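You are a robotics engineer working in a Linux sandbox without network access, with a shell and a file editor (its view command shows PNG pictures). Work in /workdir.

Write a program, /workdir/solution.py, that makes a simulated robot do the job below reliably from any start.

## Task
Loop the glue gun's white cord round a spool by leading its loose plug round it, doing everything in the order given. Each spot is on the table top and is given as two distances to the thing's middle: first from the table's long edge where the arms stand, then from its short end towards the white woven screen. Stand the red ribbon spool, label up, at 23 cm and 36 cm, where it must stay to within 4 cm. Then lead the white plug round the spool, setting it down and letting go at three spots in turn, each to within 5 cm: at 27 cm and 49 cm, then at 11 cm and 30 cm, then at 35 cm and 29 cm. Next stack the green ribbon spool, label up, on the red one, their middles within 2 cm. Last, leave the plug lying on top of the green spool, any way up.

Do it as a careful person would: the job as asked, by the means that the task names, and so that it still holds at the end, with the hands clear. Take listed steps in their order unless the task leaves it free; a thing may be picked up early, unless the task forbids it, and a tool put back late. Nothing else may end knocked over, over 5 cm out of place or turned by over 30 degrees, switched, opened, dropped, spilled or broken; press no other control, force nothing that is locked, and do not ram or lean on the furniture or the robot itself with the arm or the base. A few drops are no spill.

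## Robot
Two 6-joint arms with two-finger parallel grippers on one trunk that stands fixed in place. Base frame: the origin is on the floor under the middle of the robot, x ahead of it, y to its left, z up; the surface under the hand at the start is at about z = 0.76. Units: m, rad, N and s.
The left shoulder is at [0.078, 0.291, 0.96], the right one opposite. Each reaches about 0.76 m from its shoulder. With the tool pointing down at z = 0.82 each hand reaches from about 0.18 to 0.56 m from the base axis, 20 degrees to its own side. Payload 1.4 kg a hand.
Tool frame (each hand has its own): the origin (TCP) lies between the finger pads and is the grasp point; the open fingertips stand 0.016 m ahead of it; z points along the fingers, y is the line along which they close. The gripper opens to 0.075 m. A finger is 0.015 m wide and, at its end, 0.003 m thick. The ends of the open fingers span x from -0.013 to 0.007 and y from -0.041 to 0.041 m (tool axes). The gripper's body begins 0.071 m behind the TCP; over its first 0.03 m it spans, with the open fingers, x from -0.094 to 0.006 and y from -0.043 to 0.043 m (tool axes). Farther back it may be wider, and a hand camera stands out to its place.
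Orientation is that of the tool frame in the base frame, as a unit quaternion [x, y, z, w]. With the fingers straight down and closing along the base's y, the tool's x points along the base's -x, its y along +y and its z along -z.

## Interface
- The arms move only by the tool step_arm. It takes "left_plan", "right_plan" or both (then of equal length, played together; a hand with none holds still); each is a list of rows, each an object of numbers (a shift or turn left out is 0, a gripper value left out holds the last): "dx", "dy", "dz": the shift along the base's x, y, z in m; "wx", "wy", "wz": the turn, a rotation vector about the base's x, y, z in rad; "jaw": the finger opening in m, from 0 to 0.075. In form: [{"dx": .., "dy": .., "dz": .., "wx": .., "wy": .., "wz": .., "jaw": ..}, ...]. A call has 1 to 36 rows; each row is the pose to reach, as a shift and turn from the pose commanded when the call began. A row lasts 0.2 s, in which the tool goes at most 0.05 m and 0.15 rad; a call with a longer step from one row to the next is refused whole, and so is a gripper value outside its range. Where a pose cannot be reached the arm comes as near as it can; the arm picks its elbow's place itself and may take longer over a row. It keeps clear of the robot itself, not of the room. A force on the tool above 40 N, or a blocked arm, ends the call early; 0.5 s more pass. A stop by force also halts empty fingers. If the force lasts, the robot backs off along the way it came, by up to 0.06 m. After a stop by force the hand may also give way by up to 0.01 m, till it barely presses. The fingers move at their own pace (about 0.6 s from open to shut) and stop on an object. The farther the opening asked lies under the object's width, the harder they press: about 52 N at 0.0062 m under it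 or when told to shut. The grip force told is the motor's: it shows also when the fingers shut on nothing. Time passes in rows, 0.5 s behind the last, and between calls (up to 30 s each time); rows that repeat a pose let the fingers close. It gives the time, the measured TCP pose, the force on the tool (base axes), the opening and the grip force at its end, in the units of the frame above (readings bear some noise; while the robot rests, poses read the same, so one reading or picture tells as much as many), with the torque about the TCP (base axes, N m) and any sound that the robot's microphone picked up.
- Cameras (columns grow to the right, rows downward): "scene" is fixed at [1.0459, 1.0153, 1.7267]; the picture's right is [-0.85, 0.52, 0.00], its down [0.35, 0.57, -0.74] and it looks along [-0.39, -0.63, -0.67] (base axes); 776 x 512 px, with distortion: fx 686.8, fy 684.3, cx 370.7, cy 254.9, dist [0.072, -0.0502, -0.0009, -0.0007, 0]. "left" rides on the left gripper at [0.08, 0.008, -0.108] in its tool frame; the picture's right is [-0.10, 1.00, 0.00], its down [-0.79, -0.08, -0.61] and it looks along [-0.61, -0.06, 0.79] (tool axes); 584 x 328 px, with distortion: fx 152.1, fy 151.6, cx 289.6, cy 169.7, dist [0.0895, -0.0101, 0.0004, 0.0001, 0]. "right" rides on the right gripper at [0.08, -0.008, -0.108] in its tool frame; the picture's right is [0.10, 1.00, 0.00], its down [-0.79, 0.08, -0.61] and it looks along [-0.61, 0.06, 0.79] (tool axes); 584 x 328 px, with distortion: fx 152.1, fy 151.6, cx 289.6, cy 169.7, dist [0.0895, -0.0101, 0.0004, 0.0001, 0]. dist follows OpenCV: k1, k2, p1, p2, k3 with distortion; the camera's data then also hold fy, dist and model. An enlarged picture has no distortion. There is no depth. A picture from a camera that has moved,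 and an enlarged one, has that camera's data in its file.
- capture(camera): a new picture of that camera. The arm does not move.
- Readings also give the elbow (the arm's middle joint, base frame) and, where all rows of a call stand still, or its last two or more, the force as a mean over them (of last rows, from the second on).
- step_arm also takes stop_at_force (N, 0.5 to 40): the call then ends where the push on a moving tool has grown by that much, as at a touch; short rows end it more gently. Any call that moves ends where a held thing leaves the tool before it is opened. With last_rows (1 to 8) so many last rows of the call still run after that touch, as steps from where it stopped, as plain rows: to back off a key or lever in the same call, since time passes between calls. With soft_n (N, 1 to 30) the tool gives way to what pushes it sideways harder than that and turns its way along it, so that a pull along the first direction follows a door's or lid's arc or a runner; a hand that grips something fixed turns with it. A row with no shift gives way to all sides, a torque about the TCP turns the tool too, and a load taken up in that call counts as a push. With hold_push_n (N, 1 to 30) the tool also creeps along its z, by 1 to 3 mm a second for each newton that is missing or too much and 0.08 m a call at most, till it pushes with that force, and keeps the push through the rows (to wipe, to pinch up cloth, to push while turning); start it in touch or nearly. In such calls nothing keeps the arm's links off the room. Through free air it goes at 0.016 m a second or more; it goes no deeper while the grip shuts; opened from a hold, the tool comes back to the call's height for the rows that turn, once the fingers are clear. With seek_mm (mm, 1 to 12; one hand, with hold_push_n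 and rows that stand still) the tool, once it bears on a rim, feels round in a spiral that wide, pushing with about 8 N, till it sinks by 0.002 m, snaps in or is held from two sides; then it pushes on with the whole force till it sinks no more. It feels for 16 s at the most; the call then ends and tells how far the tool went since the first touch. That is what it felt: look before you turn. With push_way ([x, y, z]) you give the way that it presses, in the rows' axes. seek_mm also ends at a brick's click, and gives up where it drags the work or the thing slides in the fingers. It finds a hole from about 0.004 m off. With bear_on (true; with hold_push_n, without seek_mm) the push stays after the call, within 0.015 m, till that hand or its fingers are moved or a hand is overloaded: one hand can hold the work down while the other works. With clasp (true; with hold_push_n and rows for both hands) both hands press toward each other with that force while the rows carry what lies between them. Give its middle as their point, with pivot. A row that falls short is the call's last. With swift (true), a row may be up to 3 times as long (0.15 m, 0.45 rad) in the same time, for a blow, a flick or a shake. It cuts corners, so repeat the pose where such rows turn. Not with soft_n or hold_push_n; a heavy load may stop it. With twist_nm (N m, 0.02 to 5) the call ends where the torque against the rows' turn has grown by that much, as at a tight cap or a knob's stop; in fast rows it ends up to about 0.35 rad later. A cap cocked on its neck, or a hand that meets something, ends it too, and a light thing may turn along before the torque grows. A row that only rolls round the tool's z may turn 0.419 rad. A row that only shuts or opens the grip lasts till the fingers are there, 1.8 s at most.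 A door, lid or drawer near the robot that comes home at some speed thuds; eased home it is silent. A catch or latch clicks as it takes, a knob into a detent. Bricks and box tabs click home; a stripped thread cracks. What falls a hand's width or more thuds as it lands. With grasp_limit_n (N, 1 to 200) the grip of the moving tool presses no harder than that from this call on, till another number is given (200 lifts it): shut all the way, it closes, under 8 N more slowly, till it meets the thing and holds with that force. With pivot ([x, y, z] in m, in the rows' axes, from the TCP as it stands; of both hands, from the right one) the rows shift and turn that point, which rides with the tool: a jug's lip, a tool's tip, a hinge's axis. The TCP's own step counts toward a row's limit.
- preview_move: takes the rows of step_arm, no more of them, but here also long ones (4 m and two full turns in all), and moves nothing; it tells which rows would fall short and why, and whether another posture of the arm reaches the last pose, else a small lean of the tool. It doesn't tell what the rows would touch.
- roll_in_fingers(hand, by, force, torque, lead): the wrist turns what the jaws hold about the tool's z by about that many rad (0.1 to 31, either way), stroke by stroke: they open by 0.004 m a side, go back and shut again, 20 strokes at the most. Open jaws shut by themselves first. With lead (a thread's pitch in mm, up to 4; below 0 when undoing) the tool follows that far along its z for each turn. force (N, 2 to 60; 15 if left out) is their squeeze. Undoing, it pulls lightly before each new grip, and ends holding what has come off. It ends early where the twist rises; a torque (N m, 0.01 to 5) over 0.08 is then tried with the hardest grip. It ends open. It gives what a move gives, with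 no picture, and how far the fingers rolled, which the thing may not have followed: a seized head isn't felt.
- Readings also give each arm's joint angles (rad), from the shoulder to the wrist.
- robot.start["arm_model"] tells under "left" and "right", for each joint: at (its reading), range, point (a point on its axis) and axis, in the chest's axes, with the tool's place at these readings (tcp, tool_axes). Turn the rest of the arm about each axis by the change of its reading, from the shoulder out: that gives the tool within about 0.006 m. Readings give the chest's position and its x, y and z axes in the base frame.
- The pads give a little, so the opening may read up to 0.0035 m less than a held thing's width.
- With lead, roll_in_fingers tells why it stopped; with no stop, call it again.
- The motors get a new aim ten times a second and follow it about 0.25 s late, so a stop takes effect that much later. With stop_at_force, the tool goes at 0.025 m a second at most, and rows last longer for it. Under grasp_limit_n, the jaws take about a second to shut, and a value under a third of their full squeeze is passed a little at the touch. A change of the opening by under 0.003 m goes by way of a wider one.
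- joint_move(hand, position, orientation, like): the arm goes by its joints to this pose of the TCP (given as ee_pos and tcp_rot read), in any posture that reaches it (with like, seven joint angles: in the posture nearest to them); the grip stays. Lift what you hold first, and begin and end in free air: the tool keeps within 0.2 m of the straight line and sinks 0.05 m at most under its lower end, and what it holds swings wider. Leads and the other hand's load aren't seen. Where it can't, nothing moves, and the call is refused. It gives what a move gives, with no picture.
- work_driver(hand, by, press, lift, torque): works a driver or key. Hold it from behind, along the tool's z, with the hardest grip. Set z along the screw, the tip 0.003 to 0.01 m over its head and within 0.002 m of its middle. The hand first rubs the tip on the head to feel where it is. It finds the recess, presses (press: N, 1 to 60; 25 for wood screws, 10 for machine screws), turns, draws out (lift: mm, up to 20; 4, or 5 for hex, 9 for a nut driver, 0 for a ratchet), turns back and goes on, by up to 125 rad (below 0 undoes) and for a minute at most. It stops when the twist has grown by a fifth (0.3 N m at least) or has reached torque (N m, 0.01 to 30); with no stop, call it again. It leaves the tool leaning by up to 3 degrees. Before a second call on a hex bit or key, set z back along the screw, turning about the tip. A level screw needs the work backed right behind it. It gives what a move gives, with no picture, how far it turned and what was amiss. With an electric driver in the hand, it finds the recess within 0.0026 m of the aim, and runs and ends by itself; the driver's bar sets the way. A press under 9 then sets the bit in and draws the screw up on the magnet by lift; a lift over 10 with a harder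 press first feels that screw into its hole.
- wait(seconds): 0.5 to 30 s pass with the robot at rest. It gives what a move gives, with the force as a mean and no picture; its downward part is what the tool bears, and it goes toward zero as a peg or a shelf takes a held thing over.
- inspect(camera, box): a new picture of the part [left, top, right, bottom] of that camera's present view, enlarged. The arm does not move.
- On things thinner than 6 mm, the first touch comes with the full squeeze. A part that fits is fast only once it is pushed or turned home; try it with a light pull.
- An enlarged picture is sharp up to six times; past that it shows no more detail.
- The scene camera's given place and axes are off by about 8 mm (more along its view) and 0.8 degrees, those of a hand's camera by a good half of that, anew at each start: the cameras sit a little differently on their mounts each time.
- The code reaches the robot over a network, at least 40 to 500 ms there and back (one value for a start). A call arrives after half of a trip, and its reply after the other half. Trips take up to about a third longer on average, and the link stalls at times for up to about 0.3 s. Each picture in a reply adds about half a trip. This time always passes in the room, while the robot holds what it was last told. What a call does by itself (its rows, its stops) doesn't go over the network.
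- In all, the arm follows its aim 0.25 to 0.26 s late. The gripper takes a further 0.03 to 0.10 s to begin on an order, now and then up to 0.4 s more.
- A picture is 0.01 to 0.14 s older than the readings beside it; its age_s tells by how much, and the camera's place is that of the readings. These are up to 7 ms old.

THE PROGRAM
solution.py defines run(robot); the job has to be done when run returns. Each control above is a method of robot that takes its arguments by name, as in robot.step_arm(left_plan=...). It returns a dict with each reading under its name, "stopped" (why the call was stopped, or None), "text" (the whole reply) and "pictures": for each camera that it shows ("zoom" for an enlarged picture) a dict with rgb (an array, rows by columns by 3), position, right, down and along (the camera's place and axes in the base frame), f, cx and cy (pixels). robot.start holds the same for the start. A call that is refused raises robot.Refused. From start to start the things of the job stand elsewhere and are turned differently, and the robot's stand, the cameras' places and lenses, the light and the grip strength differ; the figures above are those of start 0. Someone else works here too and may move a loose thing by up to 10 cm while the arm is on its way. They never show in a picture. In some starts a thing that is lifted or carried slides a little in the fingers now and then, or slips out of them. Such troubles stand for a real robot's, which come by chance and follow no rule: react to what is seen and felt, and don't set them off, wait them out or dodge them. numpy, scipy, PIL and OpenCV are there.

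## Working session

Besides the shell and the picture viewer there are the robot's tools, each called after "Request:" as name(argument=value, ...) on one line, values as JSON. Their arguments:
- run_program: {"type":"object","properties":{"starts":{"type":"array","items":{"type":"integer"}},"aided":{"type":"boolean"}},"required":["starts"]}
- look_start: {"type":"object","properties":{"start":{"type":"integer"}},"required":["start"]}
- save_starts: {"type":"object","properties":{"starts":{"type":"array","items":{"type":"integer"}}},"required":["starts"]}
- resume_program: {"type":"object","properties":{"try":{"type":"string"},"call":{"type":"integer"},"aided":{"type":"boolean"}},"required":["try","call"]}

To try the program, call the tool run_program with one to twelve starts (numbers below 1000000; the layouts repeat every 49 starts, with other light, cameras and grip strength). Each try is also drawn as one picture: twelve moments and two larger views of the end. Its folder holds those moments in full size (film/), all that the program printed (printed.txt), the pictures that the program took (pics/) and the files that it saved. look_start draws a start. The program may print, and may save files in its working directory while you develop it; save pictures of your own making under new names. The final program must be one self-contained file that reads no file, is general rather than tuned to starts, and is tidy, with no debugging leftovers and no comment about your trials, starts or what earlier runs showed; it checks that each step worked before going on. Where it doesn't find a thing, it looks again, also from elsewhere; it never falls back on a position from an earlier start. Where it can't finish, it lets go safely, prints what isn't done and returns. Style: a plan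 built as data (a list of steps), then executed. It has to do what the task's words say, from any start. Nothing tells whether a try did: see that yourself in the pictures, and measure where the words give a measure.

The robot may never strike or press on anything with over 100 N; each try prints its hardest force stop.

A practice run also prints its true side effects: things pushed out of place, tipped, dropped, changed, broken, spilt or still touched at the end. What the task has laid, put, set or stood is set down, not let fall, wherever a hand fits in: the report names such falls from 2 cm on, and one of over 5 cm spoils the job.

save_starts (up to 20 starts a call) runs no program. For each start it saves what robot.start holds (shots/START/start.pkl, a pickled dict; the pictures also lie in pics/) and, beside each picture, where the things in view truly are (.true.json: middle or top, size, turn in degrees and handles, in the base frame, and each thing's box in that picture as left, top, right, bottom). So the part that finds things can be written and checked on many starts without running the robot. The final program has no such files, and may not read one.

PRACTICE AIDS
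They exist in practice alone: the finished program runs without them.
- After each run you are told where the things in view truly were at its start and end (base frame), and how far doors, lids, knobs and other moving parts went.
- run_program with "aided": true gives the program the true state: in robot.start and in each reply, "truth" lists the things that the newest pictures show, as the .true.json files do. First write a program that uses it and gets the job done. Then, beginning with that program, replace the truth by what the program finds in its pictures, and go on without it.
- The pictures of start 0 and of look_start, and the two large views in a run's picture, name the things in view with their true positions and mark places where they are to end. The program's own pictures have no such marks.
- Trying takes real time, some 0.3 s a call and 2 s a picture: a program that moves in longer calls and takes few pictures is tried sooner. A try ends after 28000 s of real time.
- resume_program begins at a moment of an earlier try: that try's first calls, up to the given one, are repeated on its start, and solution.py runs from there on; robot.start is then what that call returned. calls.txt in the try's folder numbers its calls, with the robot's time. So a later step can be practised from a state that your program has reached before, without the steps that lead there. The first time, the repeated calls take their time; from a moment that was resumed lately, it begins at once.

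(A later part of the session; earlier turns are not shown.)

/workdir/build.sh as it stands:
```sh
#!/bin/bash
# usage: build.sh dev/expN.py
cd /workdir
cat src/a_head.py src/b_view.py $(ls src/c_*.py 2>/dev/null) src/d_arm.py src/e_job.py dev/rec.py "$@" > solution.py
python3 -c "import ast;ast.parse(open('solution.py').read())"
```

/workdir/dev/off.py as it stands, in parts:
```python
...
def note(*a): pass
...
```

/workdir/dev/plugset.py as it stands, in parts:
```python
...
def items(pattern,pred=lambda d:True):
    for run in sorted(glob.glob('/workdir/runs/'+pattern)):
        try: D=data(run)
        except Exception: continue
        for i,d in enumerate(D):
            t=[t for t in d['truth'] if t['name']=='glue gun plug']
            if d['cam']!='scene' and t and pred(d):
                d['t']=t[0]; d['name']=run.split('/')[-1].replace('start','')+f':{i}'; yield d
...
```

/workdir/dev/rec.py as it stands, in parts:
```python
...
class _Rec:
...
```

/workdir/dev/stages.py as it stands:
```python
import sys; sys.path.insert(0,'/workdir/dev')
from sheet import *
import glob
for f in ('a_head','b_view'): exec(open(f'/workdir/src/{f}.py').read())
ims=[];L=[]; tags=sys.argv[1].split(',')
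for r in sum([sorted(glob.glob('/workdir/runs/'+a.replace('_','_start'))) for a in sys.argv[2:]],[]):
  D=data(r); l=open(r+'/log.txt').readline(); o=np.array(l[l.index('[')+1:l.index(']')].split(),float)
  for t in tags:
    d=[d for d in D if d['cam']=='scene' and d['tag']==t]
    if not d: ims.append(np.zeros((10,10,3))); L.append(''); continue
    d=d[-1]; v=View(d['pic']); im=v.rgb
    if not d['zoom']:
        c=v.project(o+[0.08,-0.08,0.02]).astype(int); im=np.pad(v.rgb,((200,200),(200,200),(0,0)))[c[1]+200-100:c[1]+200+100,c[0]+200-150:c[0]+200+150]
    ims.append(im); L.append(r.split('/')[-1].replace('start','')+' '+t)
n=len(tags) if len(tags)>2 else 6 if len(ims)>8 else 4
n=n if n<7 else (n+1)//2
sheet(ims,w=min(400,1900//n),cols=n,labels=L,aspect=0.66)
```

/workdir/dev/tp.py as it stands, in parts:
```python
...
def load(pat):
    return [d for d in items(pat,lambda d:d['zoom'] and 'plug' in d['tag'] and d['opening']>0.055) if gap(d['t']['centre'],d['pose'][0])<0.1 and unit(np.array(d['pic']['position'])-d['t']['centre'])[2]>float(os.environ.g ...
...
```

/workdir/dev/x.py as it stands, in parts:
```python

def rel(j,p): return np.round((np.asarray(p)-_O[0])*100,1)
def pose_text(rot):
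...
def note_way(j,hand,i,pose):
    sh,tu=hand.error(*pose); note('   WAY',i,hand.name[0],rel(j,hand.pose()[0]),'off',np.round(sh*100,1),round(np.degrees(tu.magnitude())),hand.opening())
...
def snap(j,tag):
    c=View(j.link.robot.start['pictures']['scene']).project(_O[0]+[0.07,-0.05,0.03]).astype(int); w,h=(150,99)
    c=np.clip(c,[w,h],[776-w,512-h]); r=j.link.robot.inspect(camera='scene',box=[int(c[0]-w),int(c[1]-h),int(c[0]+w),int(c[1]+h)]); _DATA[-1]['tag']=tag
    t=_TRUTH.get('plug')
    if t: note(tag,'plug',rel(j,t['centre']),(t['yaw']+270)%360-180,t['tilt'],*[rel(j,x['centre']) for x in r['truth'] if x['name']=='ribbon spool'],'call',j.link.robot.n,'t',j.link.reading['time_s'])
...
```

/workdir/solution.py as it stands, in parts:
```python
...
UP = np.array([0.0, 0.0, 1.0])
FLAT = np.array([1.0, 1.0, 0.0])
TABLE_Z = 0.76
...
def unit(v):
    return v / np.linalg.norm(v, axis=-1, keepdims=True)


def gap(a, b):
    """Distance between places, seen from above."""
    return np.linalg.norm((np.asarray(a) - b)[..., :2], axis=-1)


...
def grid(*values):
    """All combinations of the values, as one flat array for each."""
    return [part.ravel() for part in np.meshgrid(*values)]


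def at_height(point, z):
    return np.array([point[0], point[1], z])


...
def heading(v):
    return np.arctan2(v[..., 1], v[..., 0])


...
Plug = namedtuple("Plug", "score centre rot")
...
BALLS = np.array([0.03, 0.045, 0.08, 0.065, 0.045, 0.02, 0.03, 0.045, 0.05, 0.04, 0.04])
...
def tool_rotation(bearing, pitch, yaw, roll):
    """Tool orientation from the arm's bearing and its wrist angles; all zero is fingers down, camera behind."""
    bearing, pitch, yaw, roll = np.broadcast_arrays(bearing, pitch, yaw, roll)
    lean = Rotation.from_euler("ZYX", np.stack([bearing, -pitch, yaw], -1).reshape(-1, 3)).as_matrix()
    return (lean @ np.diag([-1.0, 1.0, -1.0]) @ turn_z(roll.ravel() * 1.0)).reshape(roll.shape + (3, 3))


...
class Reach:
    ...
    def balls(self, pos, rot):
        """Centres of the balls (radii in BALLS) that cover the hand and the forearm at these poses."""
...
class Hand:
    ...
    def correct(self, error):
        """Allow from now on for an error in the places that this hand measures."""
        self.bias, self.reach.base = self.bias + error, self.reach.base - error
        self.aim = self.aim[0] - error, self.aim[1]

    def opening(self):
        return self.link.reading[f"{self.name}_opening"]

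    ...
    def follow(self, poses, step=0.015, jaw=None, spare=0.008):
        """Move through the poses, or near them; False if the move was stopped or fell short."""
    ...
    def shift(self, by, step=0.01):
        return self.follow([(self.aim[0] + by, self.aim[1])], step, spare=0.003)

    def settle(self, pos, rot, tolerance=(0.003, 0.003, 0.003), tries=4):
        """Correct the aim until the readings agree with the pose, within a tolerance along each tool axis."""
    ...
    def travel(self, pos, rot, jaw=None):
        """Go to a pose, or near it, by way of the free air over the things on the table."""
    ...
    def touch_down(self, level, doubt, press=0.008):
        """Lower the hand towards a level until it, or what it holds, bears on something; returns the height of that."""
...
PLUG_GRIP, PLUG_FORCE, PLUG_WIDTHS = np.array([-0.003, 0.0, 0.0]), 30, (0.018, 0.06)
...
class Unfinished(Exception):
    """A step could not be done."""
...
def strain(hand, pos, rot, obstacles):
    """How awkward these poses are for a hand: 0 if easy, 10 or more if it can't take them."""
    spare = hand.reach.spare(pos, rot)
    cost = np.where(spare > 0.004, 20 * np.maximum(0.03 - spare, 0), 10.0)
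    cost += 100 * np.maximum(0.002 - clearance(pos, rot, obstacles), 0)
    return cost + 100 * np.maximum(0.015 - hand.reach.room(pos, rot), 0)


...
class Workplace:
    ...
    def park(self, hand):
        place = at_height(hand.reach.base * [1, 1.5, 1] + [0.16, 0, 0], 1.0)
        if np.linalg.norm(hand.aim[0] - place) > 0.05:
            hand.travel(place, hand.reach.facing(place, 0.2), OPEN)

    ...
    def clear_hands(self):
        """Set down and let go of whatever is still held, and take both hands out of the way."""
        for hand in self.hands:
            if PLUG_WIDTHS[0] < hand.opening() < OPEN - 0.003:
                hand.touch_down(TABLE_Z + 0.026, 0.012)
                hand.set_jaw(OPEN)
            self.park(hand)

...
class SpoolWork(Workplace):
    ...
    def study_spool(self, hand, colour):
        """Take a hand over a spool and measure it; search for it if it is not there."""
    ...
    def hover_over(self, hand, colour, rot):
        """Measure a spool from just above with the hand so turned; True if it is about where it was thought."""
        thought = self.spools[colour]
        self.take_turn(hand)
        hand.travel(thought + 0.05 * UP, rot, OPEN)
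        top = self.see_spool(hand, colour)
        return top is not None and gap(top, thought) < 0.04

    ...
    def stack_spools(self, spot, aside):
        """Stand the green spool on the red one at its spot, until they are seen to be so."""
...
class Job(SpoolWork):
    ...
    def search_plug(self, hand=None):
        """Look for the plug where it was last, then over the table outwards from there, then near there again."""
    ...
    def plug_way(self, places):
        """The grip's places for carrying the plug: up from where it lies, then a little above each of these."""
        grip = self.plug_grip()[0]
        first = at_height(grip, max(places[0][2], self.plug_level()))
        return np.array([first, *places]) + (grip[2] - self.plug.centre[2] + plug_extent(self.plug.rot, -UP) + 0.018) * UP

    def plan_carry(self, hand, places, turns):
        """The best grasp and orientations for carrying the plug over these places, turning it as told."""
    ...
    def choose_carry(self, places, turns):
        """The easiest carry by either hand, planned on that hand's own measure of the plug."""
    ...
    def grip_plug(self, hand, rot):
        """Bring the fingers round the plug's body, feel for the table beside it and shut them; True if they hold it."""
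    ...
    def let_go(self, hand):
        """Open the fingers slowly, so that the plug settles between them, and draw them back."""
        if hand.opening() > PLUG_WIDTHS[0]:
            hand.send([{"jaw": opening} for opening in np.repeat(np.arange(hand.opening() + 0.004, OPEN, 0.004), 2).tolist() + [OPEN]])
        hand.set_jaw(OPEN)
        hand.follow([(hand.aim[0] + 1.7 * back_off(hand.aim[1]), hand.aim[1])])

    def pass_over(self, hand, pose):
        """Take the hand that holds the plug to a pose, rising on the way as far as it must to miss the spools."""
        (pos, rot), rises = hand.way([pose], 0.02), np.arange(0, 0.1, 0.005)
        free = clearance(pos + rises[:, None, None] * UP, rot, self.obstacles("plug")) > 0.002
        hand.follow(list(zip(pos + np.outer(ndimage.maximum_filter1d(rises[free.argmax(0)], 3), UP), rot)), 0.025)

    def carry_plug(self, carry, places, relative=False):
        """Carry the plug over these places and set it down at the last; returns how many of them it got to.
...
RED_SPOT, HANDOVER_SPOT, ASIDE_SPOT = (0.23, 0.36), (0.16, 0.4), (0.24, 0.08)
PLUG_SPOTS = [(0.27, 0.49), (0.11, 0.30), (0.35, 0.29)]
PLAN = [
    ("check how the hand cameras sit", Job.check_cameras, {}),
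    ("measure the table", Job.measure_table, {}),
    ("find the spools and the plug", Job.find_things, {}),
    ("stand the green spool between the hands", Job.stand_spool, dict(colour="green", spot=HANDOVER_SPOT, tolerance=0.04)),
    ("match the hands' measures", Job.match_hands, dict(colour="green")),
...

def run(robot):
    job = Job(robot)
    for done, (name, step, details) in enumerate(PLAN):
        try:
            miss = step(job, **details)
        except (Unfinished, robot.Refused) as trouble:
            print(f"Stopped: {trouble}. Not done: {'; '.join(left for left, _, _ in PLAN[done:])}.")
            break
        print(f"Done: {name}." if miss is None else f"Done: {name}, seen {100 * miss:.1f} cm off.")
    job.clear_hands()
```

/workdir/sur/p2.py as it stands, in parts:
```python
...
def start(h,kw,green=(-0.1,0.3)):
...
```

```bash
cd /workdir && python3 - <<'EOF'
import json,glob
import numpy as np
rows=[]
for l in range(49):
    f=glob.glob(f'shots/{l}/**/*scene*.true.json',recursive=True)
    if not f: continue
    T=json.load(open(f[0])); T=T if isinstance(T,list) else T.get('things',T)
    p=[t for t in T if t['name']=='glue gun plug']; e=[t for t in T if t['name']=='craft table far end']
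    if p and e:
        o=np.array(e[0]['top'][:2])+[-0.12,-0.14]
        rows.append((round((p[0]['yaw']+270)%360-180),l,o.round(2).tolist(),(np.array(p[0]['centre'][:2])-o).round(2).tolist()))
for r in sorted(rows): print(*r,end=' ; ')
EOF
```

```text
-178 37 [0.43, 0.14] [0.12, -0.1] ; -171 38 [0.43, 0.09] [0.19, -0.13] ; -164 5 [0.43, 0.04] [0.18, -0.13] ; -158 22 [0.38, 0.09] [0.2, -0.11] ; -147 44 [0.43, 0.09] [0.2, -0.11] ; -142 18 [0.38, 0.09] [0.17, -0.09] ; -130 25 [0.48, 0.14] [0.22, -0.11] ; -114 0 [0.43, 0.09] [0.18, -0.11] ; -113 27 [0.48, 0.14] [0.22, -0.16] ; -108 39 [0.48, 0.14] [0.13, -0.1] ; -104 28 [0.48, 0.09] [0.18, -0.1] ; -103 16 [0.48, 0.14] [0.24, -0.11] ; -98 42 [0.38, 0.14] [0.14, -0.11] ; -82 46 [0.43, 0.09] [0.11, -0.1] ; -61 29 [0.43, 0.09] [0.13, -0.11] ; -59 47 [0.48, 0.09] [0.11, -0.14] ; -56 48 [0.43, 0.14] [0.22, -0.11] ; -48 20 [0.43, 0.09] [0.19, -0.1] ; -43 14 [0.48, 0.14] [0.21, -0.14] ; -33 23 [0.48, 0.14] [0.23, -0.11] ; -32 4 [0.43, 0.09] [0.15, -0.11] ; -20 17 [0.48, 0.09] [0.24, -0.1] ; -19 3 [0.48, 0.04] [0.13, -0.13] ; -19 31 [0.48, 0.04] [0.21, -0.1] ; -19 35 [0.48, 0.09] [0.22, -0.11] ; 12 10 [0.38, 0.04] [0.23, -0.14] ; 18 6 [0.43, 0.14] [0.2, -0.14] ; 33 41 [0.48, 0.14] [0.2, -0.1] ; 39 24 [0.38, 0.04] [0.12, -0.12] ; 40 21 [0.43, 0.09] [0.16, -0.11] ; 49 43 [0.43, 0.09] [0.24, -0.12] ; 54 26 [0.43, 0.14] [0.22, -0.14] ; 62 40 [0.43, 0.04] [0.22, -0.14] ; 63 2 [0.48, 0.09] [0.23, -0.1] ; 67 45 [0.43, 0.14] [0.18, -0.15] ; 73 36 [0.48, 0.09] [0.18, -0.11] ; 75 8 [0.43, 0.14] [0.15, -0.11] ; 80 7 [0.43, 0.14] [0.2, -0.15] ; 82 12 [0.43, 0.09] [0.21, -0.1] ; 85 30 [0.43, 0.14] [0.23, -0.09] ; 95 11 [0.48, 0.04] [0.13, -0.11] ; 104 32 [0.38, 0.04] [0.23, -0.14] ; 109 34 [0.48, 0.14] [0.14, -0.11] ; 113 15 [0.43, 0.09] [0.23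, -0.14] ; 114 33 [0.48, 0.09] [0.2, -0.11] ; 143 13 [0.43, 0.04] [0.17, -0.09] ; 156 9 [0.38, 0.04] [0.13, -0.09] ; 157 1 [0.43, 0.04] [0.22, -0.13] ; 171 19 [0.43, 0.09] [0.2, -0.09] ; 
```

```bash
cd /workdir && python3 - <<'EOF'
t=open('runs/050_start820045/solution.py').read()
t=t[t.index('def rel(j,p)'):t.index('def run(robot):\n    robot=_Rec')]
t=t.replace("_O[0]+[0.07,-0.05,0.03]).astype(int); w,h=(150,99)","_O[0]+[0.1,-0.02,0.03]).astype(int); w,h=(165,109)")
t+='''
import glob as _glob
def save_state(j,tag):
    robot=j.link.robot; j.link.reading=robot.wait(seconds=0.5)
    seen=None if j.plug_seen_by is None else j.plug_seen_by.name
    _pickle.dump(dict(o=_O[0],tag=tag,job={k:v for k,v in j.__dict__.items() if k not in('link','hands','plug','plug_seen_by','failed_grasps')},plug=tuple(j.plug),seen=seen,n=robot.n,start=robot.start,
        t=j.link.reading['time_s'],ee=np.r_[j.link.reading['left_ee_pos'],j.link.reading['right_ee_pos']],hands=[dict(bias=h.bias,aim=h.aim,shifts=h.shifts) for h in j.hands]),open(f'state_{tag}_{robot.n}_{j.link.reading["time_s"]:.0f}.pkl','wb'))
    note('SAVED',tag,robot.n)
def load_state(robot):
    now=robot.start; ee=np.r_[now['left_ee_pos'],now['right_ee_pos']]; best=None
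    for f in _glob.glob('/workdir/runs/*/state_*.pkl'):
        if abs(float(f[:-4].split('_')[-1])-now['time_s'])<30:
            S=_pickle.load(open(f,'rb')); d=np.abs(S['ee']-ee).max()+1e-4*abs(S['t']-now['time_s'])
            if best is None or d<best[0]: best=d,S,f
    d,S,f=best; robot.start=S['start']; robot.n=S['n']; j=LoopJob(robot); j.__dict__.update(S['job']); j.plug=Plug(*S['plug']); _O[0]=S['o']
    for h,s in zip(j.hands,S['hands']):
        h.correct(s['bias']); h.aim=s['aim']; h.shifts=s['shifts']
        if h.name==S['seen']: j.plug_seen_by=h
    j.link.reading=now; note('origin',_O[0]); note('RESUMED',f,d)
    return j,S['tag']
TAGS='cam table find hand match aside red s1 s2 s3 stacked end'.split()
def run(robot):
    robot=_Rec(robot); first=0
    if robot.start['time_s']>5:
        j,tag=load_state(robot); first=TAGS.index(tag)+1
    else:
        j=LoopJob(robot)
        f=[t for t in robot.start.get('truth',[]) if t['name']=='craft table far end']
        if f: f=f[0]['top']; _O[0]=np.array([f[0]-0.35+0.23,f[1]+0.22-0.36,TABLE_Z])
        note('origin',_O[0])
    try:
        for tag,(name,step,details) in list(zip(TAGS,PLAN))[first:]:
            _O[1]=tag; note('STEP',name,'call',robot.n); step(j,**details)
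            if tag=='end': j.clear_hands(); robot.wait(seconds=3)
            if tag in('s2','s3','stacked'):
                for h in j.hands: j.park(h)
            if tag in('s1','s2','s3','stacked','end'): snap(j,tag)
            if tag in('s1','s2','s3','stacked'): save_state(j,tag)
            if tag==_LAST: break
        note('RESULT done')
    except Unfinished as e: note('UNFINISHED',e); print('UNFINISHED',e); j.clear_hands(); snap(j,'end')
    except Exception: note('CRASH',_tb.format_exc()); print('CRASH')
    finally: _pickle.dump(_DATA,open('data.pkl','wb'))
'''
open('dev/drv.py','w').write('\n'+t)
EOF
cat > dev/loop2.py <<'EOF'

class LoopJob(Job):
    steadying=None
    def take_turn(self,hand):
        for other in self.hands:
            if other is not hand and other is not self.steadying: self.park(other)
    def steady(self,hand,leader,poses):
        top=self.spools['red']
        pitch,yaw,roll=grid(np.arange(-0.2,0.9,0.1),np.arange(-0.8,0.81,0.1),np.arange(-1.2,1.21,0.6))
        rots=tool_rotation(heading(top-hand.reach.base),pitch,yaw,roll)
        pos=top-rots@[0.0,0.0,0.016]
        theirs=leader.reach.balls(*leader.way([leader.aim]+poses,0.04))
        free=(np.linalg.norm(hand.reach.balls(pos,rots)[:,None,:,None]-theirs[None,:,None],axis=-1)-BALLS[:,None]-BALLS).min((1,2,3))
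        lean=np.arccos(-rots[:,2,2])
        cost=np.maximum(strain(hand,pos,rots,[]),strain(hand,pos+0.05*UP,rots,[]))+20*np.maximum(0.07-free,0)+0.5*lean+4*np.maximum(lean-0.75,0)+0.1*abs(roll)
        i=cost.argmin(); pos,rot=pos[i],rots[i]; note('  PINPLAN',cost[i],free[i],pitch[i],yaw[i],roll[i])
        self.steadying=hand
        hand.travel(pos+[0.02,-0.16,0.12],rot,0.0); hand.follow([(pos+0.09*UP,rot),(pos+0.035*UP,rot)],0.025)
        if not hand.settle(pos+0.025*UP,rot,(0.005,0.005,0.008),2) and gap(hand.pose()[0],pos)>0.015: note('  PINFAIL',rel(self,hand.pose()[0])); return
        hand.touch_down(pos[2],0.01); hand.shift(-0.005*UP); note('  pinned',rel(self,hand.pose()[0]+rot@[0,0,0.016]))
    def unsteady(self):
        hand,self.steadying=self.steadying,None
        if hand: hand.shift(0.05*UP); hand.shift(np.array([0.02,-0.14,0.07]),0.03); self.park(hand)
    def low(self,route,spot,pin_at,shots=()):
        hand=self.hands[0]; o=self.spot(*RED_SPOT); tag=_O[1]
        places=[o+[r[0],r[1],r[3] if len(r)>3 else -0.008] for r in route]; turns=np.radians([r[2] for r in route])
        for _ in range(5):
            if self.plug_seen_by is not hand: self.search_plug(hand)
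            carry=self.plan_carry(hand,places,turns)
            if carry.cost>=10: raise Unfinished('reach')
            if self.grip_plug(hand,carry.grasp): break
        else: raise Unfinished('grip')
        way=self.plug_way(places); hand.shift(0.012*UP); poses=list(zip(way-carry.rots@PLUG_GRIP,carry.rots))
        for i,pose in enumerate(poses):
            self.pass_over(hand,pose); note_way(self,hand,i,pose)
            if hand.opening()<PLUG_WIDTHS[0]: self.unsteady(); raise Unfinished('slip')
            if i==pin_at: self.steady(self.hands[1],hand,poses[i+1:])
            if i in shots: snap(self,f'{tag}.{i}')
        hand.settle(*pose,(0.004,0.004,0.01),2); hand.touch_down(pose[0][2]-0.01,0.01)
        self.plug=self.plug._replace(centre=at_height(hand.pose()[0],TABLE_Z+0.025))
        snap(self,tag+'.h'); self.let_go(hand); self.unsteady()
        self.study_spool(hand,'red'); self.search_plug(hand)
    def stack_any(self):
        spot=tuple((self.study_spool(self.hands[0],'red')-self.corner)@self.table_axes.T)
        self.stack_spools(spot,ASIDE_SPOT)
    def lay_once(self,turn):
        top=self.spools['green']; self.search_plug(self.hands[0]); out=(self.plug.centre-top)*FLAT
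        route=np.array([out+0.02*UP,0.5*out+[-0.01,0.01,0.03],0.02*UP-0.01*unit(out),-0.005*unit(out)])
        for _ in range(3):
            carry=self.choose_carry(top+route,np.radians([0,turn/2,turn,turn]))
            if self.hover_over(carry.hand,'green',carry.rots[-1]) and self.carry_plug(carry,self.spools['green']+route): break
PLAN[8]=('s2',LoopJob.low,dict(spot=PLUG_SPOTS[1],pin_at=3,route=[(-0.08,-0.14,-10),(-0.17,-0.1,-35),(-0.18,-0.01,-55),(-0.175,0.08,-70),(-0.135,0.07,-60)]))
PLAN[9]=('s3',LoopJob.low,dict(spot=PLUG_SPOTS[2],pin_at=1,shots=(5,),route=[(-0.15,0.08,-5),(-0.12,0.14,-40),(0.0,0.17,-75),(0.13,0.16,-100),(0.19,0.12,-115),(0.11,0.08,-95)]))
PLAN[10]=('stack',LoopJob.stack_any,{})
PLAN[11]=('lay',LoopJob.lay_once,dict(turn=10))
EOF
./build.sh dev/drv.py dev/loop2.py
```

```text
(no output)
```

Request:
run_program(starts=[0,1,10,45,29,22], aided=true)

```text
start 0: the program ran to its end; ended at 664 s after 409 calls; force stops 0; side effects: none; picture: runs/052_start0/film.png
truly, at the start (base frame, m): ribbon spool middle [0.499, -0.042, 0.777], turned 89.0 degrees; craft table far end top [0.55, 0.23, 0.76], turned 0.0 degrees; glue gun plug middle [0.61, -0.019, 0.78], turned 156.0 degrees; craft table top [0.66, -0.5, 0.76], turned 0.0 degrees; ribbon spool middle [0.334, -0.108, 0.777], turned 39.0 degrees; small wooden block middle [0.33, -0.33, 0.765], turned 0.0 degrees; craft adhesive tube middle [0.52, -0.23, 0.771], turned 90.0 degrees; small wooden block middle [0.25, -0.33, 0.765], turned 0.0 degrees; small wooden block middle [0.41, -0.33, 0.765], turned 0.0 degrees; adhesive tube cap middle [0.582, -0.23, 0.779], turned 90.0 degrees; wooden plaque middle [0.55, -0.33, 0.767], turned 0.0 degrees; small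 wooden block middle [0.45, -0.41, 0.765], turned 0.0 degrees; candle holder middle [0.318, -0.506, 0.822], turned 0.0 degrees; round glass plate middle [0.32, -0.51, 0.762], turned 0.0 degrees; wooden slat middle [0.723, -0.13, 0.773], turned 90.0 degrees
truly, at the end (base frame, m): ribbon spool middle [0.465, 0.147, 0.777], turned 85.0 degrees; craft table far end top [0.55, 0.23, 0.76], turned 0.0 degrees; glue gun plug middle [0.469, 0.168, 0.846], turned 23.0 degrees; craft table top [0.66, -0.5, 0.76], turned 0.0 degrees; ribbon spool middle [0.476, 0.149, 0.811], turned 68.0 degrees; candle holder middle [0.318, -0.506, 0.822], turned 0.0 degrees; small wooden block middle [0.25, -0.33, 0.765], turned 0.0 degrees; round glass plate middle [0.32, -0.51, 0.762], turned 0.0 degrees; small wooden block middle [0.33, -0.33, 0.765], turned 0.0 degrees; small wooden block middle [0.41, -0.33, 0.765], turned 0.0 degrees; small wooden block middle [0.45, -0.41, 0.765], turned 0.0 degrees; square base board middle [0.545, -0.47, 0.766], turned 0.0 degrees; wooden plaque middle [0.55, -0.33, 0.767], turned 0.0 degrees; craft adhesive tube middle [0.52, -0.23, 0.771], turned 90.0 degrees; wooden slat middle [0.237, -0.82, 0.773], turned 90.0 degrees; wooden slat middle [0.286, -0.82, 0.773], turned 90.0 degrees
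truly, parts that move: glue gun stand turns from 0 (shut) to 120 (open) degrees: -0 at the start, -0 to -0 on the way, -0 at the end; loaded glue stick slides from 0 (shut) to 134 (open) mm: 0 at the start, 0 to 0 on the way, 0 at the end; glue gun trigger turns from 0 (shut) to 20 (open) degrees: -0 at the start, -0 to -0 on the way, -0 at the end; glue gun switch slides from 0 (shut) to 9 (open) mm: 9 at the start, 9 to 9 on the way, 9 at the end
solution.py:1597: RuntimeWarning: invalid value encountered in arccos
  lean=np.arccos(-rots[:,2,2])

start 1: the program ran to its end; ended at 582 s after 358 calls; force stops 0; side effects: none; picture: runs/052_start1/film.png
truly, at the start (base frame, m): ribbon spool middle [0.468, -0.167, 0.777], turned 1.0 degrees; craft table far end top [0.55, 0.18, 0.76], turned 0.0 degrees; glue gun plug middle [0.653, -0.094, 0.78], turned 67.0 degrees; craft table top [0.66, -0.55, 0.76], turned 0.0 degrees; ribbon spool middle [0.336, -0.186, 0.777], turned 48.0 degrees; small wooden block middle [0.25, -0.38, 0.765], turned 0.0 degrees; small wooden block middle [0.33, -0.38, 0.765], turned 0.0 degrees; small wooden block middle [0.41, -0.38, 0.765], turned 0.0 degrees; craft adhesive tube middle [0.52, -0.28, 0.771], turned 90.0 degrees; adhesive tube cap middle [0.582, -0.28, 0.779], turned 90.0 degrees; small wooden block middle [0.45, -0.46, 0.765], turned 0.0 degrees; wooden plaque middle [0.55, -0.38, 0.767], turned 0.0 degrees; candle holder middle [0.318, -0.556, 0.822], turned 0.0 degrees
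truly, at the end (base frame, m): ribbon spool middle [0.7, 0.07, 0.777], turned 29.0 degrees; craft table far end top [0.55, 0.18, 0.76], turned 0.0 degrees; glue gun plug middle [0.577, 0.128, 0.774], turned -24.0 degrees; ribbon spool middle [0.418, 0.308, 0.777], turned 118.0 degrees; candle holder middle [0.318, -0.556, 0.822], turned 0.0 degrees; small wooden block middle [0.25, -0.38, 0.765], turned 0.0 degrees; small wooden block middle [0.33, -0.38, 0.765], turned 0.0 degrees; round glass plate middle [0.32, -0.56, 0.762], turned 0.0 degrees; small wooden block middle [0.41, -0.38, 0.765], turned 0.0 degrees; small wooden block middle [0.45, -0.46, 0.765], turned 0.0 degrees; square base board middle [0.545, -0.52, 0.766], turned 0.0 degrees; wooden plaque middle [0.55, -0.38, 0.767], turned 0.0 degrees; craft adhesive tube middle [0.52, -0.28, 0.771], turned 90.0 degrees; front screen wing middle [-0.006, 0.762, 0.847], turned to 0.0 degrees (shut 0.0, open 80.0)
truly, parts that move: front screen wing turns from 0 (shut) to 80 (open) degrees: 0 at the start, 0 to 0 on the way, 0 at the end; glue gun stand turns from 0 (shut) to 120 (open) degrees: -0 at the start, -0 to -0 on the way, -0 at the end; glue gun trigger turns from 0 (shut) to 20 (open) degrees: -0 at the start, -0 to -0 on the way, -0 at the end; loaded glue stick slides from 0 (shut) to 134 (open) mm: 0 at the start, 0 to 0 on the way, 0 at the end; glue gun switch slides from 0 (shut) to 9 (open) mm: 9 at the start, 9 to 9 on the way, 9 at the end
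solution.py:1597: RuntimeWarning: invalid value encountered in arccos
  lean=np.arccos(-rots[:,2,2])
UNFINISHED the green spool would not stand on the red one

start 10: the program ran to its end; ended at 873 s after 473 calls; force stops 0; side effects: none; picture: runs/052_start10/film.png
truly, at the start (base frame, m): ribbon spool middle [0.467, -0.124, 0.777], turned 130.0 degrees; craft table far end top [0.5, 0.18, 0.76], turned 0.0 degrees; glue gun plug middle [0.614, -0.102, 0.78], turned -78.0 degrees; craft table top [0.61, -0.55, 0.76], turned 0.0 degrees; ribbon spool middle [0.331, -0.146, 0.777], turned 69.0 degrees; craft adhesive tube middle [0.47, -0.28, 0.771], turned 90.0 degrees; small wooden block middle [0.36, -0.38, 0.765], turned 0.0 degrees; small wooden block middle [0.28, -0.38, 0.765], turned 0.0 degrees; adhesive tube cap middle [0.532, -0.28, 0.779], turned 90.0 degrees; small wooden block middle [0.2, -0.38, 0.765], turned 0.0 degrees; wooden plaque middle [0.5, -0.38, 0.767], turned 0.0 degrees; small wooden block middle [0.4, -0.46, 0.765], turned 0.0 degrees; candle holder middle [0.268, -0.556, 0.822], turned 0.0 degrees; wooden slat middle [0.673, -0.18, 0.773], turned 90.0 degrees; square base board middle [0.495, -0.52, 0.766], turned 0.0 degrees; round glass plate middle [0.27, -0.56, 0.762], turned 0.0 degrees
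truly, at the end (base frame, m): ribbon spool middle [0.407, 0.024, 0.777], turned 139.0 degrees; craft table far end top [0.5, 0.18, 0.76], turned 0.0 degrees; glue gun plug middle [0.409, 0.0, 0.846], turned -62.0 degrees; craft table top [0.61, -0.55, 0.76], turned 0.0 degrees; ribbon spool middle [0.409, 0.024, 0.811], turned 100.0 degrees; candle holder middle [0.268, -0.556, 0.822], turned 0.0 degrees; small wooden block middle [0.2, -0.38, 0.765], turned 0.0 degrees; small wooden block middle [0.28, -0.38, 0.765], turned 0.0 degrees; round glass plate middle [0.27, -0.56, 0.762], turned 0.0 degrees; small wooden block middle [0.36, -0.38, 0.765], turned 0.0 degrees; small wooden block middle [0.4, -0.46, 0.765], turned 0.0 degrees; square base board middle [0.495, -0.52, 0.766], turned 0.0 degrees; wooden plaque middle [0.5, -0.38, 0.767], turned 0.0 degrees; craft adhesive tube middle [0.47, -0.28, 0.771], turned 90.0 degrees; adhesive tube cap middle [0.532, -0.28, 0.779], turned 90.0 degrees; paint brush middle [0.512, -0.65, 0.767], turned -17.0 degrees
truly, parts that move: front screen wing turns from 0 (shut) to 80 (open) degrees: 0 at the start, 0 to 0 on the way, 0 at the end; loaded glue stick slides from 0 (shut) to 134 (open) mm: 0 at the start, 0 to 0 on the way, 0 at the end; glue gun stand turns from 0 (shut) to 120 (open) degrees: -0 at the start, -0 to -0 on the way, -0 at the end; glue gun trigger turns from 0 (shut) to 20 (open) degrees: -0 at the start, -0 to -0 on the way, -0 at the end; glue gun switch slides from 0 (shut) to 9 (open) mm: 9 at the start, 9 to 9 on the way, 9 at the end
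solution.py:1597: RuntimeWarning: invalid value encountered in arccos
  lean=np.arccos(-rots[:,2,2])

start 45: the program ran to its end; ended at 668 s after 411 calls; force stops 0; side effects: none; picture: runs/052_start45/film.png
truly, at the start (base frame, m): ribbon spool middle [0.455, -0.03, 0.777], turned 78.0 degrees; craft table far end top [0.55, 0.28, 0.76], turned 0.0 degrees; glue gun plug middle [0.61, -0.012, 0.78], turned -23.0 degrees; craft table top [0.66, -0.45, 0.76], turned 0.0 degrees; ribbon spool middle [0.308, -0.087, 0.777], turned -103.0 degrees; small wooden block middle [0.33, -0.28, 0.765], turned 0.0 degrees; small wooden block middle [0.25, -0.28, 0.765], turned 0.0 degrees; small wooden block middle [0.41, -0.28, 0.765], turned 0.0 degrees; craft adhesive tube middle [0.52, -0.18, 0.771], turned 90.0 degrees; adhesive tube cap middle [0.582, -0.18, 0.779], turned 90.0 degrees; small wooden block middle [0.45, -0.36, 0.765], turned 0.0 degrees; wooden plaque middle [0.55, -0.28, 0.767], turned 0.0 degrees; candle holder middle [0.318, -0.456, 0.822], turned 0.0 degrees; round glass plate middle [0.32, -0.46, 0.762], turned 0.0 degrees; square base board middle [0.545, -0.42, 0.766], turned 0.0 degrees
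truly, at the end (base frame, m): ribbon spool middle [0.494, 0.205, 0.777], turned 35.0 degrees; craft table far end top [0.55, 0.28, 0.76], turned 0.0 degrees; glue gun plug middle [0.561, 0.214, 0.78], turned -74.0 degrees; craft table top [0.66, -0.45, 0.76], turned 0.0 degrees; ribbon spool middle [0.493, 0.207, 0.811], turned -58.0 degrees; candle holder middle [0.318, -0.456, 0.822], turned 0.0 degrees; round glass plate middle [0.32, -0.46, 0.762], turned 0.0 degrees; small wooden block middle [0.25, -0.28, 0.765], turned 0.0 degrees; small wooden block middle [0.33, -0.28, 0.765], turned 0.0 degrees; small wooden block middle [0.45, -0.36, 0.765], turned 0.0 degrees; small wooden block middle [0.41, -0.28, 0.765], turned 0.0 degrees; wooden slat middle [0.237, -0.77, 0.773], turned 90.0 degrees; square base board middle [0.545, -0.42, 0.766], turned 0.0 degrees; wooden slat middle [0.286, -0.77, 0.773], turned 90.0 degrees; wooden slat middle [0.337, -0.77, 0.773], turned 90.0 degrees; paint brush middle [0.562, -0.55, 0.767], turned -17.0 degrees
truly, parts that move: glue gun stand turns from 0 (shut) to 120 (open) degrees: -0 at the start, -0 to -0 on the way, -0 at the end; loaded glue stick slides from 0 (shut) to 134 (open) mm: 0 at the start, 0 to 0 on the way, 0 at the end; glue gun trigger turns from 0 (shut) to 20 (open) degrees: -0 at the start, -0 to -0 on the way, -0 at the end
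solution.py:1597: RuntimeWarning: invalid value encountered in arccos
  lean=np.arccos(-rots[:,2,2])

start 29: the program ran to its end; ended at 717 s after 424 calls; force stops 0; side effects: none; picture: runs/052_start29/film.png
truly, at the start (base frame, m): ribbon spool middle [0.468, -0.078, 0.777], turned -56.0 degrees; craft table far end top [0.55, 0.23, 0.76], turned 0.0 degrees; glue gun plug middle [0.562, -0.021, 0.78], turned -151.0 degrees; craft table top [0.66, -0.5, 0.76], turned 0.0 degrees; ribbon spool middle [0.31, -0.137, 0.777], turned 158.0 degrees; small wooden block middle [0.33, -0.33, 0.765], turned 0.0 degrees; small wooden block middle [0.25, -0.33, 0.765], turned 0.0 degrees; small wooden block middle [0.41, -0.33, 0.765], turned 0.0 degrees; craft adhesive tube middle [0.52, -0.23, 0.771], turned 90.0 degrees; adhesive tube cap middle [0.582, -0.23, 0.779], turned 90.0 degrees; wooden plaque middle [0.55, -0.33, 0.767], turned 0.0 degrees; small wooden block middle [0.45, -0.41, 0.765], turned 0.0 degrees; candle holder middle [0.318, -0.506, 0.822], turned 0.0 degrees; round glass plate middle [0.32, -0.51, 0.762], turned 0.0 degrees
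truly, at the end (base frame, m): ribbon spool middle [0.494, 0.119, 0.777], turned -46.0 degrees; craft table far end top [0.55, 0.23, 0.76], turned 0.0 degrees; glue gun plug middle [0.489, 0.121, 0.845], turned 103.0 degrees; craft table top [0.66, -0.5, 0.76], turned 0.0 degrees; ribbon spool middle [0.496, 0.118, 0.811], turned 146.0 degrees; candle holder middle [0.318, -0.506, 0.822], turned 0.0 degrees; small wooden block middle [0.25, -0.33, 0.765], turned 0.0 degrees; round glass plate middle [0.32, -0.51, 0.762], turned 0.0 degrees; small wooden block middle [0.33, -0.33, 0.765], turned 0.0 degrees; small wooden block middle [0.41, -0.33, 0.765], turned 0.0 degrees; small wooden block middle [0.45, -0.41, 0.765], turned 0.0 degrees; square base board middle [0.545, -0.47, 0.766], turned 0.0 degrees; wooden plaque middle [0.55, -0.33, 0.767], turned 0.0 degrees; craft adhesive tube middle [0.52, -0.23, 0.771], turned 90.0 degrees; wooden slat middle [0.237, -0.82, 0.773], turned 90.0 degrees; front screen wing middle [-0.006, 0.812, 0.847], turned to 0.0 degrees (shut 0.0, open 80.0)
truly, parts that move: front screen wing turns from 0 (shut) to 80 (open) degrees: 0 at the start, 0 to 0 on the way, 0 at the end; loaded glue stick slides from 0 (shut) to 134 (open) mm: 0 at the start, 0 to 0 on the way, 0 at the end; glue gun stand turns from 0 (shut) to 120 (open) degrees: -0 at the start, -0 to -0 on the way, -0 at the end; glue gun trigger turns from 0 (shut) to 20 (open) degrees: -0 at the start, -0 to -0 on the way, -0 at the end
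solution.py:1597: RuntimeWarning: invalid value encountered in arccos
  lean=np.arccos(-rots[:,2,2])

start 22: the program ran to its end; ended at 827 s after 405 calls; force stops 0; side effects: none; picture: runs/052_start22/film.png
truly, at the start (base frame, m): ribbon spool middle [0.491, -0.063, 0.777], turned 71.0 degrees; craft table far end top [0.5, 0.23, 0.76], turned 0.0 degrees; glue gun plug middle [0.577, -0.016, 0.78], turned 112.0 degrees; craft table top [0.61, -0.5, 0.76], turned 0.0 degrees; ribbon spool middle [0.311, -0.229, 0.777], turned 146.0 degrees; craft adhesive tube middle [0.47, -0.23, 0.771], turned 90.0 degrees; small wooden block middle [0.28, -0.33, 0.765], turned 0.0 degrees; small wooden block middle [0.36, -0.33, 0.765], turned 0.0 degrees; adhesive tube cap middle [0.532, -0.23, 0.779], turned 90.0 degrees; small wooden block middle [0.2, -0.33, 0.765], turned 0.0 degrees; wooden plaque middle [0.5, -0.33, 0.767], turned 0.0 degrees; small wooden block middle [0.4, -0.41, 0.765], turned 0.0 degrees; wooden slat middle [0.673, -0.13, 0.773], turned 90.0 degrees; candle holder middle [0.268, -0.506, 0.822], turned 0.0 degrees; round glass plate middle [0.27, -0.51, 0.762], turned 0.0 degrees; square base board middle [0.495, -0.47, 0.766], turned 0.0 degrees
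truly, at the end (base frame, m): ribbon spool middle [0.495, 0.156, 0.777], turned 130.0 degrees; craft table far end top [0.5, 0.23, 0.76], turned 0.0 degrees; glue gun plug middle [0.478, 0.108, 0.779], turned -29.0 degrees; craft table top [0.61, -0.5, 0.76], turned 0.0 degrees; ribbon spool middle [0.507, 0.159, 0.811], turned -128.0 degrees; candle holder middle [0.268, -0.506, 0.822], turned 0.0 degrees; round glass plate middle [0.27, -0.51, 0.762], turned 0.0 degrees; small wooden block middle [0.2, -0.33, 0.765], turned 0.0 degrees; small wooden block middle [0.28, -0.33, 0.765], turned 0.0 degrees; small wooden block middle [0.36, -0.33, 0.765], turned 0.0 degrees; small wooden block middle [0.4, -0.41, 0.765], turned 0.0 degrees; square base board middle [0.495, -0.47, 0.766], turned 0.0 degrees; wooden plaque middle [0.5, -0.33, 0.767], turned 0.0 degrees; craft adhesive tube middle [0.47, -0.23, 0.771], turned 90.0 degrees; paint brush middle [0.512, -0.6, 0.767], turned -17.0 degrees; stir stick middle [0.488, -0.678, 0.761], turned 14.0 degrees
truly, parts that move: glue gun stand turns from 0 (shut) to 120 (open) degrees: -0 at the start, -0 to -0 on the way, -0 at the end; glue gun trigger turns from 0 (shut) to 20 (open) degrees: -0 at the start, -0 to -0 on the way, -0 at the end; loaded glue stick slides from 0 (shut) to 134 (open) mm: 0 at the start, 0 to 0 on the way, 0 at the end
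solution.py:1597: RuntimeWarning: invalid value encountered in arccos
  lean=np.arccos(-rots[:,2,2])
```

```bash
cd /workdir; for d in runs/052_start*; do echo == $d; grep -E "^(s1 |s2|s3|stacked|end|  pinned|  PIN|UNFIN|SAVED s1)" $d/log.txt | cut -c1-120 | head -16; done; python3 dev/stages.py s2,s3.5,s3,end 052_0 052_1 052_10 052_45 052_29 052_22
```

```text
== runs/052_start0
s1 plug [  2.4 -12.7   2. ] -101.0 2 [0.2 1.3 1.7] [ 1.1 26.8  1.7] call 170 t 276.9
SAVED s1 171
  PINPLAN nan -0.0409 0.0 -0.0 0.6
  PINFAIL [ -1.2 -10.   16.3]
s2.h plug [-13.2   6.5   2. ] -179.0 8 [0.2 1.3 1.7] [ 1.1 26.8  1.7] call 221 t 363.1
s2 plug [-12.9   6.8   2. ] -171.0 10 [0.2 1.3 1.7] [ 1.1 26.8  1.7] call 240 t 402.9
  PINPLAN nan -0.12 0.0 -0.0 0.6
  PINFAIL [-5.4 -4.   7.2]
s3.5 plug [14.3 13.1  3.1] 77.0 6 [6.1 6.3 1.7] [ 1.1 26.8  1.7] call 273 t 454.8
s3.h plug [10.7  8.4  2.7] 96.0 8 [5.4 6.  1.7] [ 1.1 26.8  1.7] call 297 t 474.6
s3 plug [10.9 10.3  1.9] 99.0 24 [3.2 5.7 1.7] [ 1.1 26.8  1.7] call 317 t 522.2
stacked plug [10.9 10.3  1.9] 99.0 24 [3.2 5.7 1.7] [3.7 5.9 5.1] call 358 t 581.6
end.h plug [3.3 8.4 8.7] 103.0 27 [3.5 5.7 1.7] [4.6 5.9 5.1] call 402 t 646.7
end plug [3.9 7.8 8.6] 113.0 63 [3.5 5.7 1.7] [4.6 5.9 5.1] call 409 t 660.0
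== runs/052_start1
s1 plug [  3.5 -11.9   2.1] 145.0 13 [-0.6  0.7  1.7] [-1.2 26.8  1.7] call 183 t 290.2
SAVED s1 184
  PINPLAN nan -0.0218 0.0 -0.0 0.6
  PINFAIL [-3.8 -3.9 15.4]
s2.h plug [-14.2   7.    2. ] 82.0 5 [3.3 7.6 1.7] [-1.2 26.8  1.7] call 233 t 378.1
s2 plug [-14.1   6.9   2. ] 87.0 4 [3.3 7.6 1.7] [-1.2 26.8  1.7] call 253 t 421.2
  PINPLAN nan -0.1379 0.0 -0.0 0.6
  PINFAIL [-1.6 -4.5 14.8]
s3.5 plug [18.  11.1  3.6] 43.0 5 [27.2  3.6  1.7] [-1.2 26.8  1.7] call 284 t 469.7
s3.h plug [15.2  9.6  2.1] 41.0 2 [27.   3.   1.7] [-1.2 26.8  1.7] call 310 t 492.5
s3 plug [14.7  8.8  1.4] 66.0 50 [27.   3.   1.7] [-1.2 26.8  1.7] call 337 t 547.1
UNFINISHED the green spool would not stand on the red one
end plug [14.7  8.8  1.4] 66.0 50 [27.   3.   1.7] [-1.2 26.8  1.7] call 358 t 581.3
== runs/052_start10
s1 plug [  6.  -13.7   1.8] 51.0 65 [ 1.3 -0.9  1.7] [-0.4 28.   1.7] call 227 t 405.5
SAVED s1 228
  PINPLAN 1.7286 0.0027 0.3 0.7 0.0
  pinned [ 1.1 -0.4  3.3]
s2.h plug [-14.4   6.1   1.5] -28.0 78 [ 1.2 -0.8  1.7] [-0.4 28.   1.7] call 285 t 521.5
s2 plug [-15.2   4.2   1.8] 14.0 66 [2.9 0.8 1.7] [-0.4 28.   1.7] call 304 t 571.3
  PINPLAN nan -0.1469 0.0 -0.0 0.6
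  pinned [ 2.  -0.   3.4]
s3.5 plug [ 1.2 17.1  2.2] -58.0 71 [3.  0.8 1.7] [-0.4 28.   1.7] call 353 t 648.4
s3.h plug [ 1.3 17.1  1.8] -56.0 71 [3.  0.8 1.7] [-0.4 28.   1.7] call 362 t 659.0
s3 plug [ 0.8 17.5  1.9] 31.0 90 [ 2.7 -1.6  1.7] [-0.4 28.   1.7] call 382 t 706.6
stacked plug [ 0.8 17.5  1.9] 31.0 90 [ 2.7 -1.6  1.7] [ 2.8 -1.6  5.1] call 421 t 778.3
end.h plug [ 2.6 -2.   8.6] 34.0 89 [ 2.7 -1.6  1.7] [ 2.9 -1.6  5.1] call 466 t 854.7
end plug [ 2.9 -4.   8.6] 28.0 49 [ 2.7 -1.6  1.7] [ 2.9 -1.6  5.1] call 473 t 868.4
== runs/052_start22
s1 plug [  3.6 -12.7   2. ] -153.0 0 [ 0.6 -0.3  1.7] [ 0.9 27.1  1.7] call 170 t 344.0
SAVED s1 171
  PINPLAN nan -0.0519 0.0 -0.0 0.6
  PINFAIL [-0.6 -7.5 15.6]
s2.h plug [-14.5   6.9   2.1] 143.0 3 [0.4 1.1 1.7] [ 0.9 27.1  1.7] call 223 t 453.5
s2 plug [-14.4   7.1   2.1] 147.0 8 [0.4 1.1 1.7] [ 0.9 27.1  1.7] call 242 t 501.9
  PINPLAN nan -0.12 0.0 -0.0 0.6
  PINFAIL [-1.6 -5.7 15.2]
s3.5 plug [19.8 12.1  3.9] 54.0 8 [12.9  8.6  1.7] [ 0.9 27.1  1.7] call 278 t 565.8
s3.h plug [15.   9.5  2.7] 69.0 8 [9.8 5.7 1.7] [ 0.9 27.1  1.7] call 288 t 579.1
s3 plug [13.5  9.5  1.9] 67.0 28 [8.3 6.  1.7] [ 0.9 27.1  1.7] call 308 t 634.7
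stacked plug [13.5  9.6  1.9] 67.0 26 [8.3 6.  1.7] [8.5 6.  5.1] call 349 t 712.7
end.h plug [8.1 4.4 8.7] 80.0 14 [10.7  6.3  1.7] [10.8  6.1  5.1] call 398 t 807.5
end plug [9.8 1.8 1.9] 61.0 54 [11.5  6.6  1.7] [12.7  6.9  5.1] call 405 t 822.6
== runs/052_start29
s1 plug [  3.2 -15.1   2. ] -59.0 17 [ 0.5 -1.7  1.7] [ 3.3 28.3  1.7] call 196 t 323.0
SAVED s1 197
  PINPLAN nan -0.0143 0.0 -0.0 0.6
  PINFAIL [-3.6 -4.7 10.9]
s2.h plug [-12.4   7.    2. ] -115.0 15 [ 0.5 -1.7  1.7] [ 3.3 28.3  1.7] call 239 t 391.1
s2 plug [-12.4   7.4   2. ] -107.0 13 [ 0.5 -1.7  1.7] [ 3.3 28.3  1.7] call 258 t 433.5
  PINPLAN nan -0.0726 0.0 -0.0 0.6
  PINFAIL [-2.9 -3.7  6.3]
s3.5 plug [20.5 12.5  5.6] 136.0 25 [8.9 6.7 1.7] [ 3.3 28.3  1.7] call 293 t 488.2
s3.h plug [13.1  7.3  1.9] 154.0 27 [6.3 3.8 1.7] [ 3.3 28.3  1.7] call 310 t 506.4
s3 plug [10.7 13.6  1.9] 175.0 58 [5.3 3.  1.7] [ 3.3 28.3  1.7] call 332 t 566.6
stacked plug [10.7 13.6  1.9] 175.0 58 [5.4 3.  1.7] [5.1 3.  5.1] call 376 t 633.3
end.h plug [5.9 2.6 8.8] -167.0 47 [6.4 2.9 1.7] [6.6 2.8 5.1] call 417 t 698.3
end plug [5.9 3.1 8.5] -167.0 48 [6.4 2.9 1.7] [6.6 2.8 5.1] call 424 t 713.0
== runs/052_start45
s1 plug [  3.5 -13.3   2. ] 53.0 11 [-0.1 -1.3  1.7] [ 0.8 27.   1.7] call 181 t 296.4
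SAVED s1 182
  PINPLAN nan -0.0537 0.0 -0.0 0.6
  PINFAIL [ -4.1 -11.3  14.4]
s2.h plug [-14.   6.   2.] -7.0 12 [0.6 2.3 1.7] [ 0.8 27.   1.7] call 229 t 381.8
s2 plug [-13.7   5.6   2. ] 3.0 10 [0.7 2.6 1.7] [ 0.8 27.   1.7] call 249 t 423.9
  PINPLAN nan -0.1254 0.0 -0.0 0.6
  PINFAIL [-7.8 -6.9  8.6]
s3.5 plug [-6.3 14.4  3.7] -61.0 9 [2.  4.5 1.7] [ 0.8 27.   1.7] call 280 t 468.1
s3.h plug [-6.2 14.5  3. ] -61.0 9 [2.  4.5 1.7] [ 0.8 27.   1.7] call 299 t 484.1
s3 plug [-8.4 12.3  1.9] 21.0 61 [6.5 6.6 1.7] [ 0.8 27.   1.7] call 319 t 527.4
stacked plug [-8.4 12.3  1.9] 21.0 61 [6.5 6.6 1.7] [6.5 6.8 5.1] call 360 t 588.6
end.h plug [7.8 7.3 8.7] 15.0 44 [6.5 6.6 1.7] [6.6 6.8 5.1] call 404 t 650.9
end plug [13.1  7.4  2. ] 16.0 13 [6.4 6.5 1.7] [6.3 6.7 5.1] call 411 t 663.9
```

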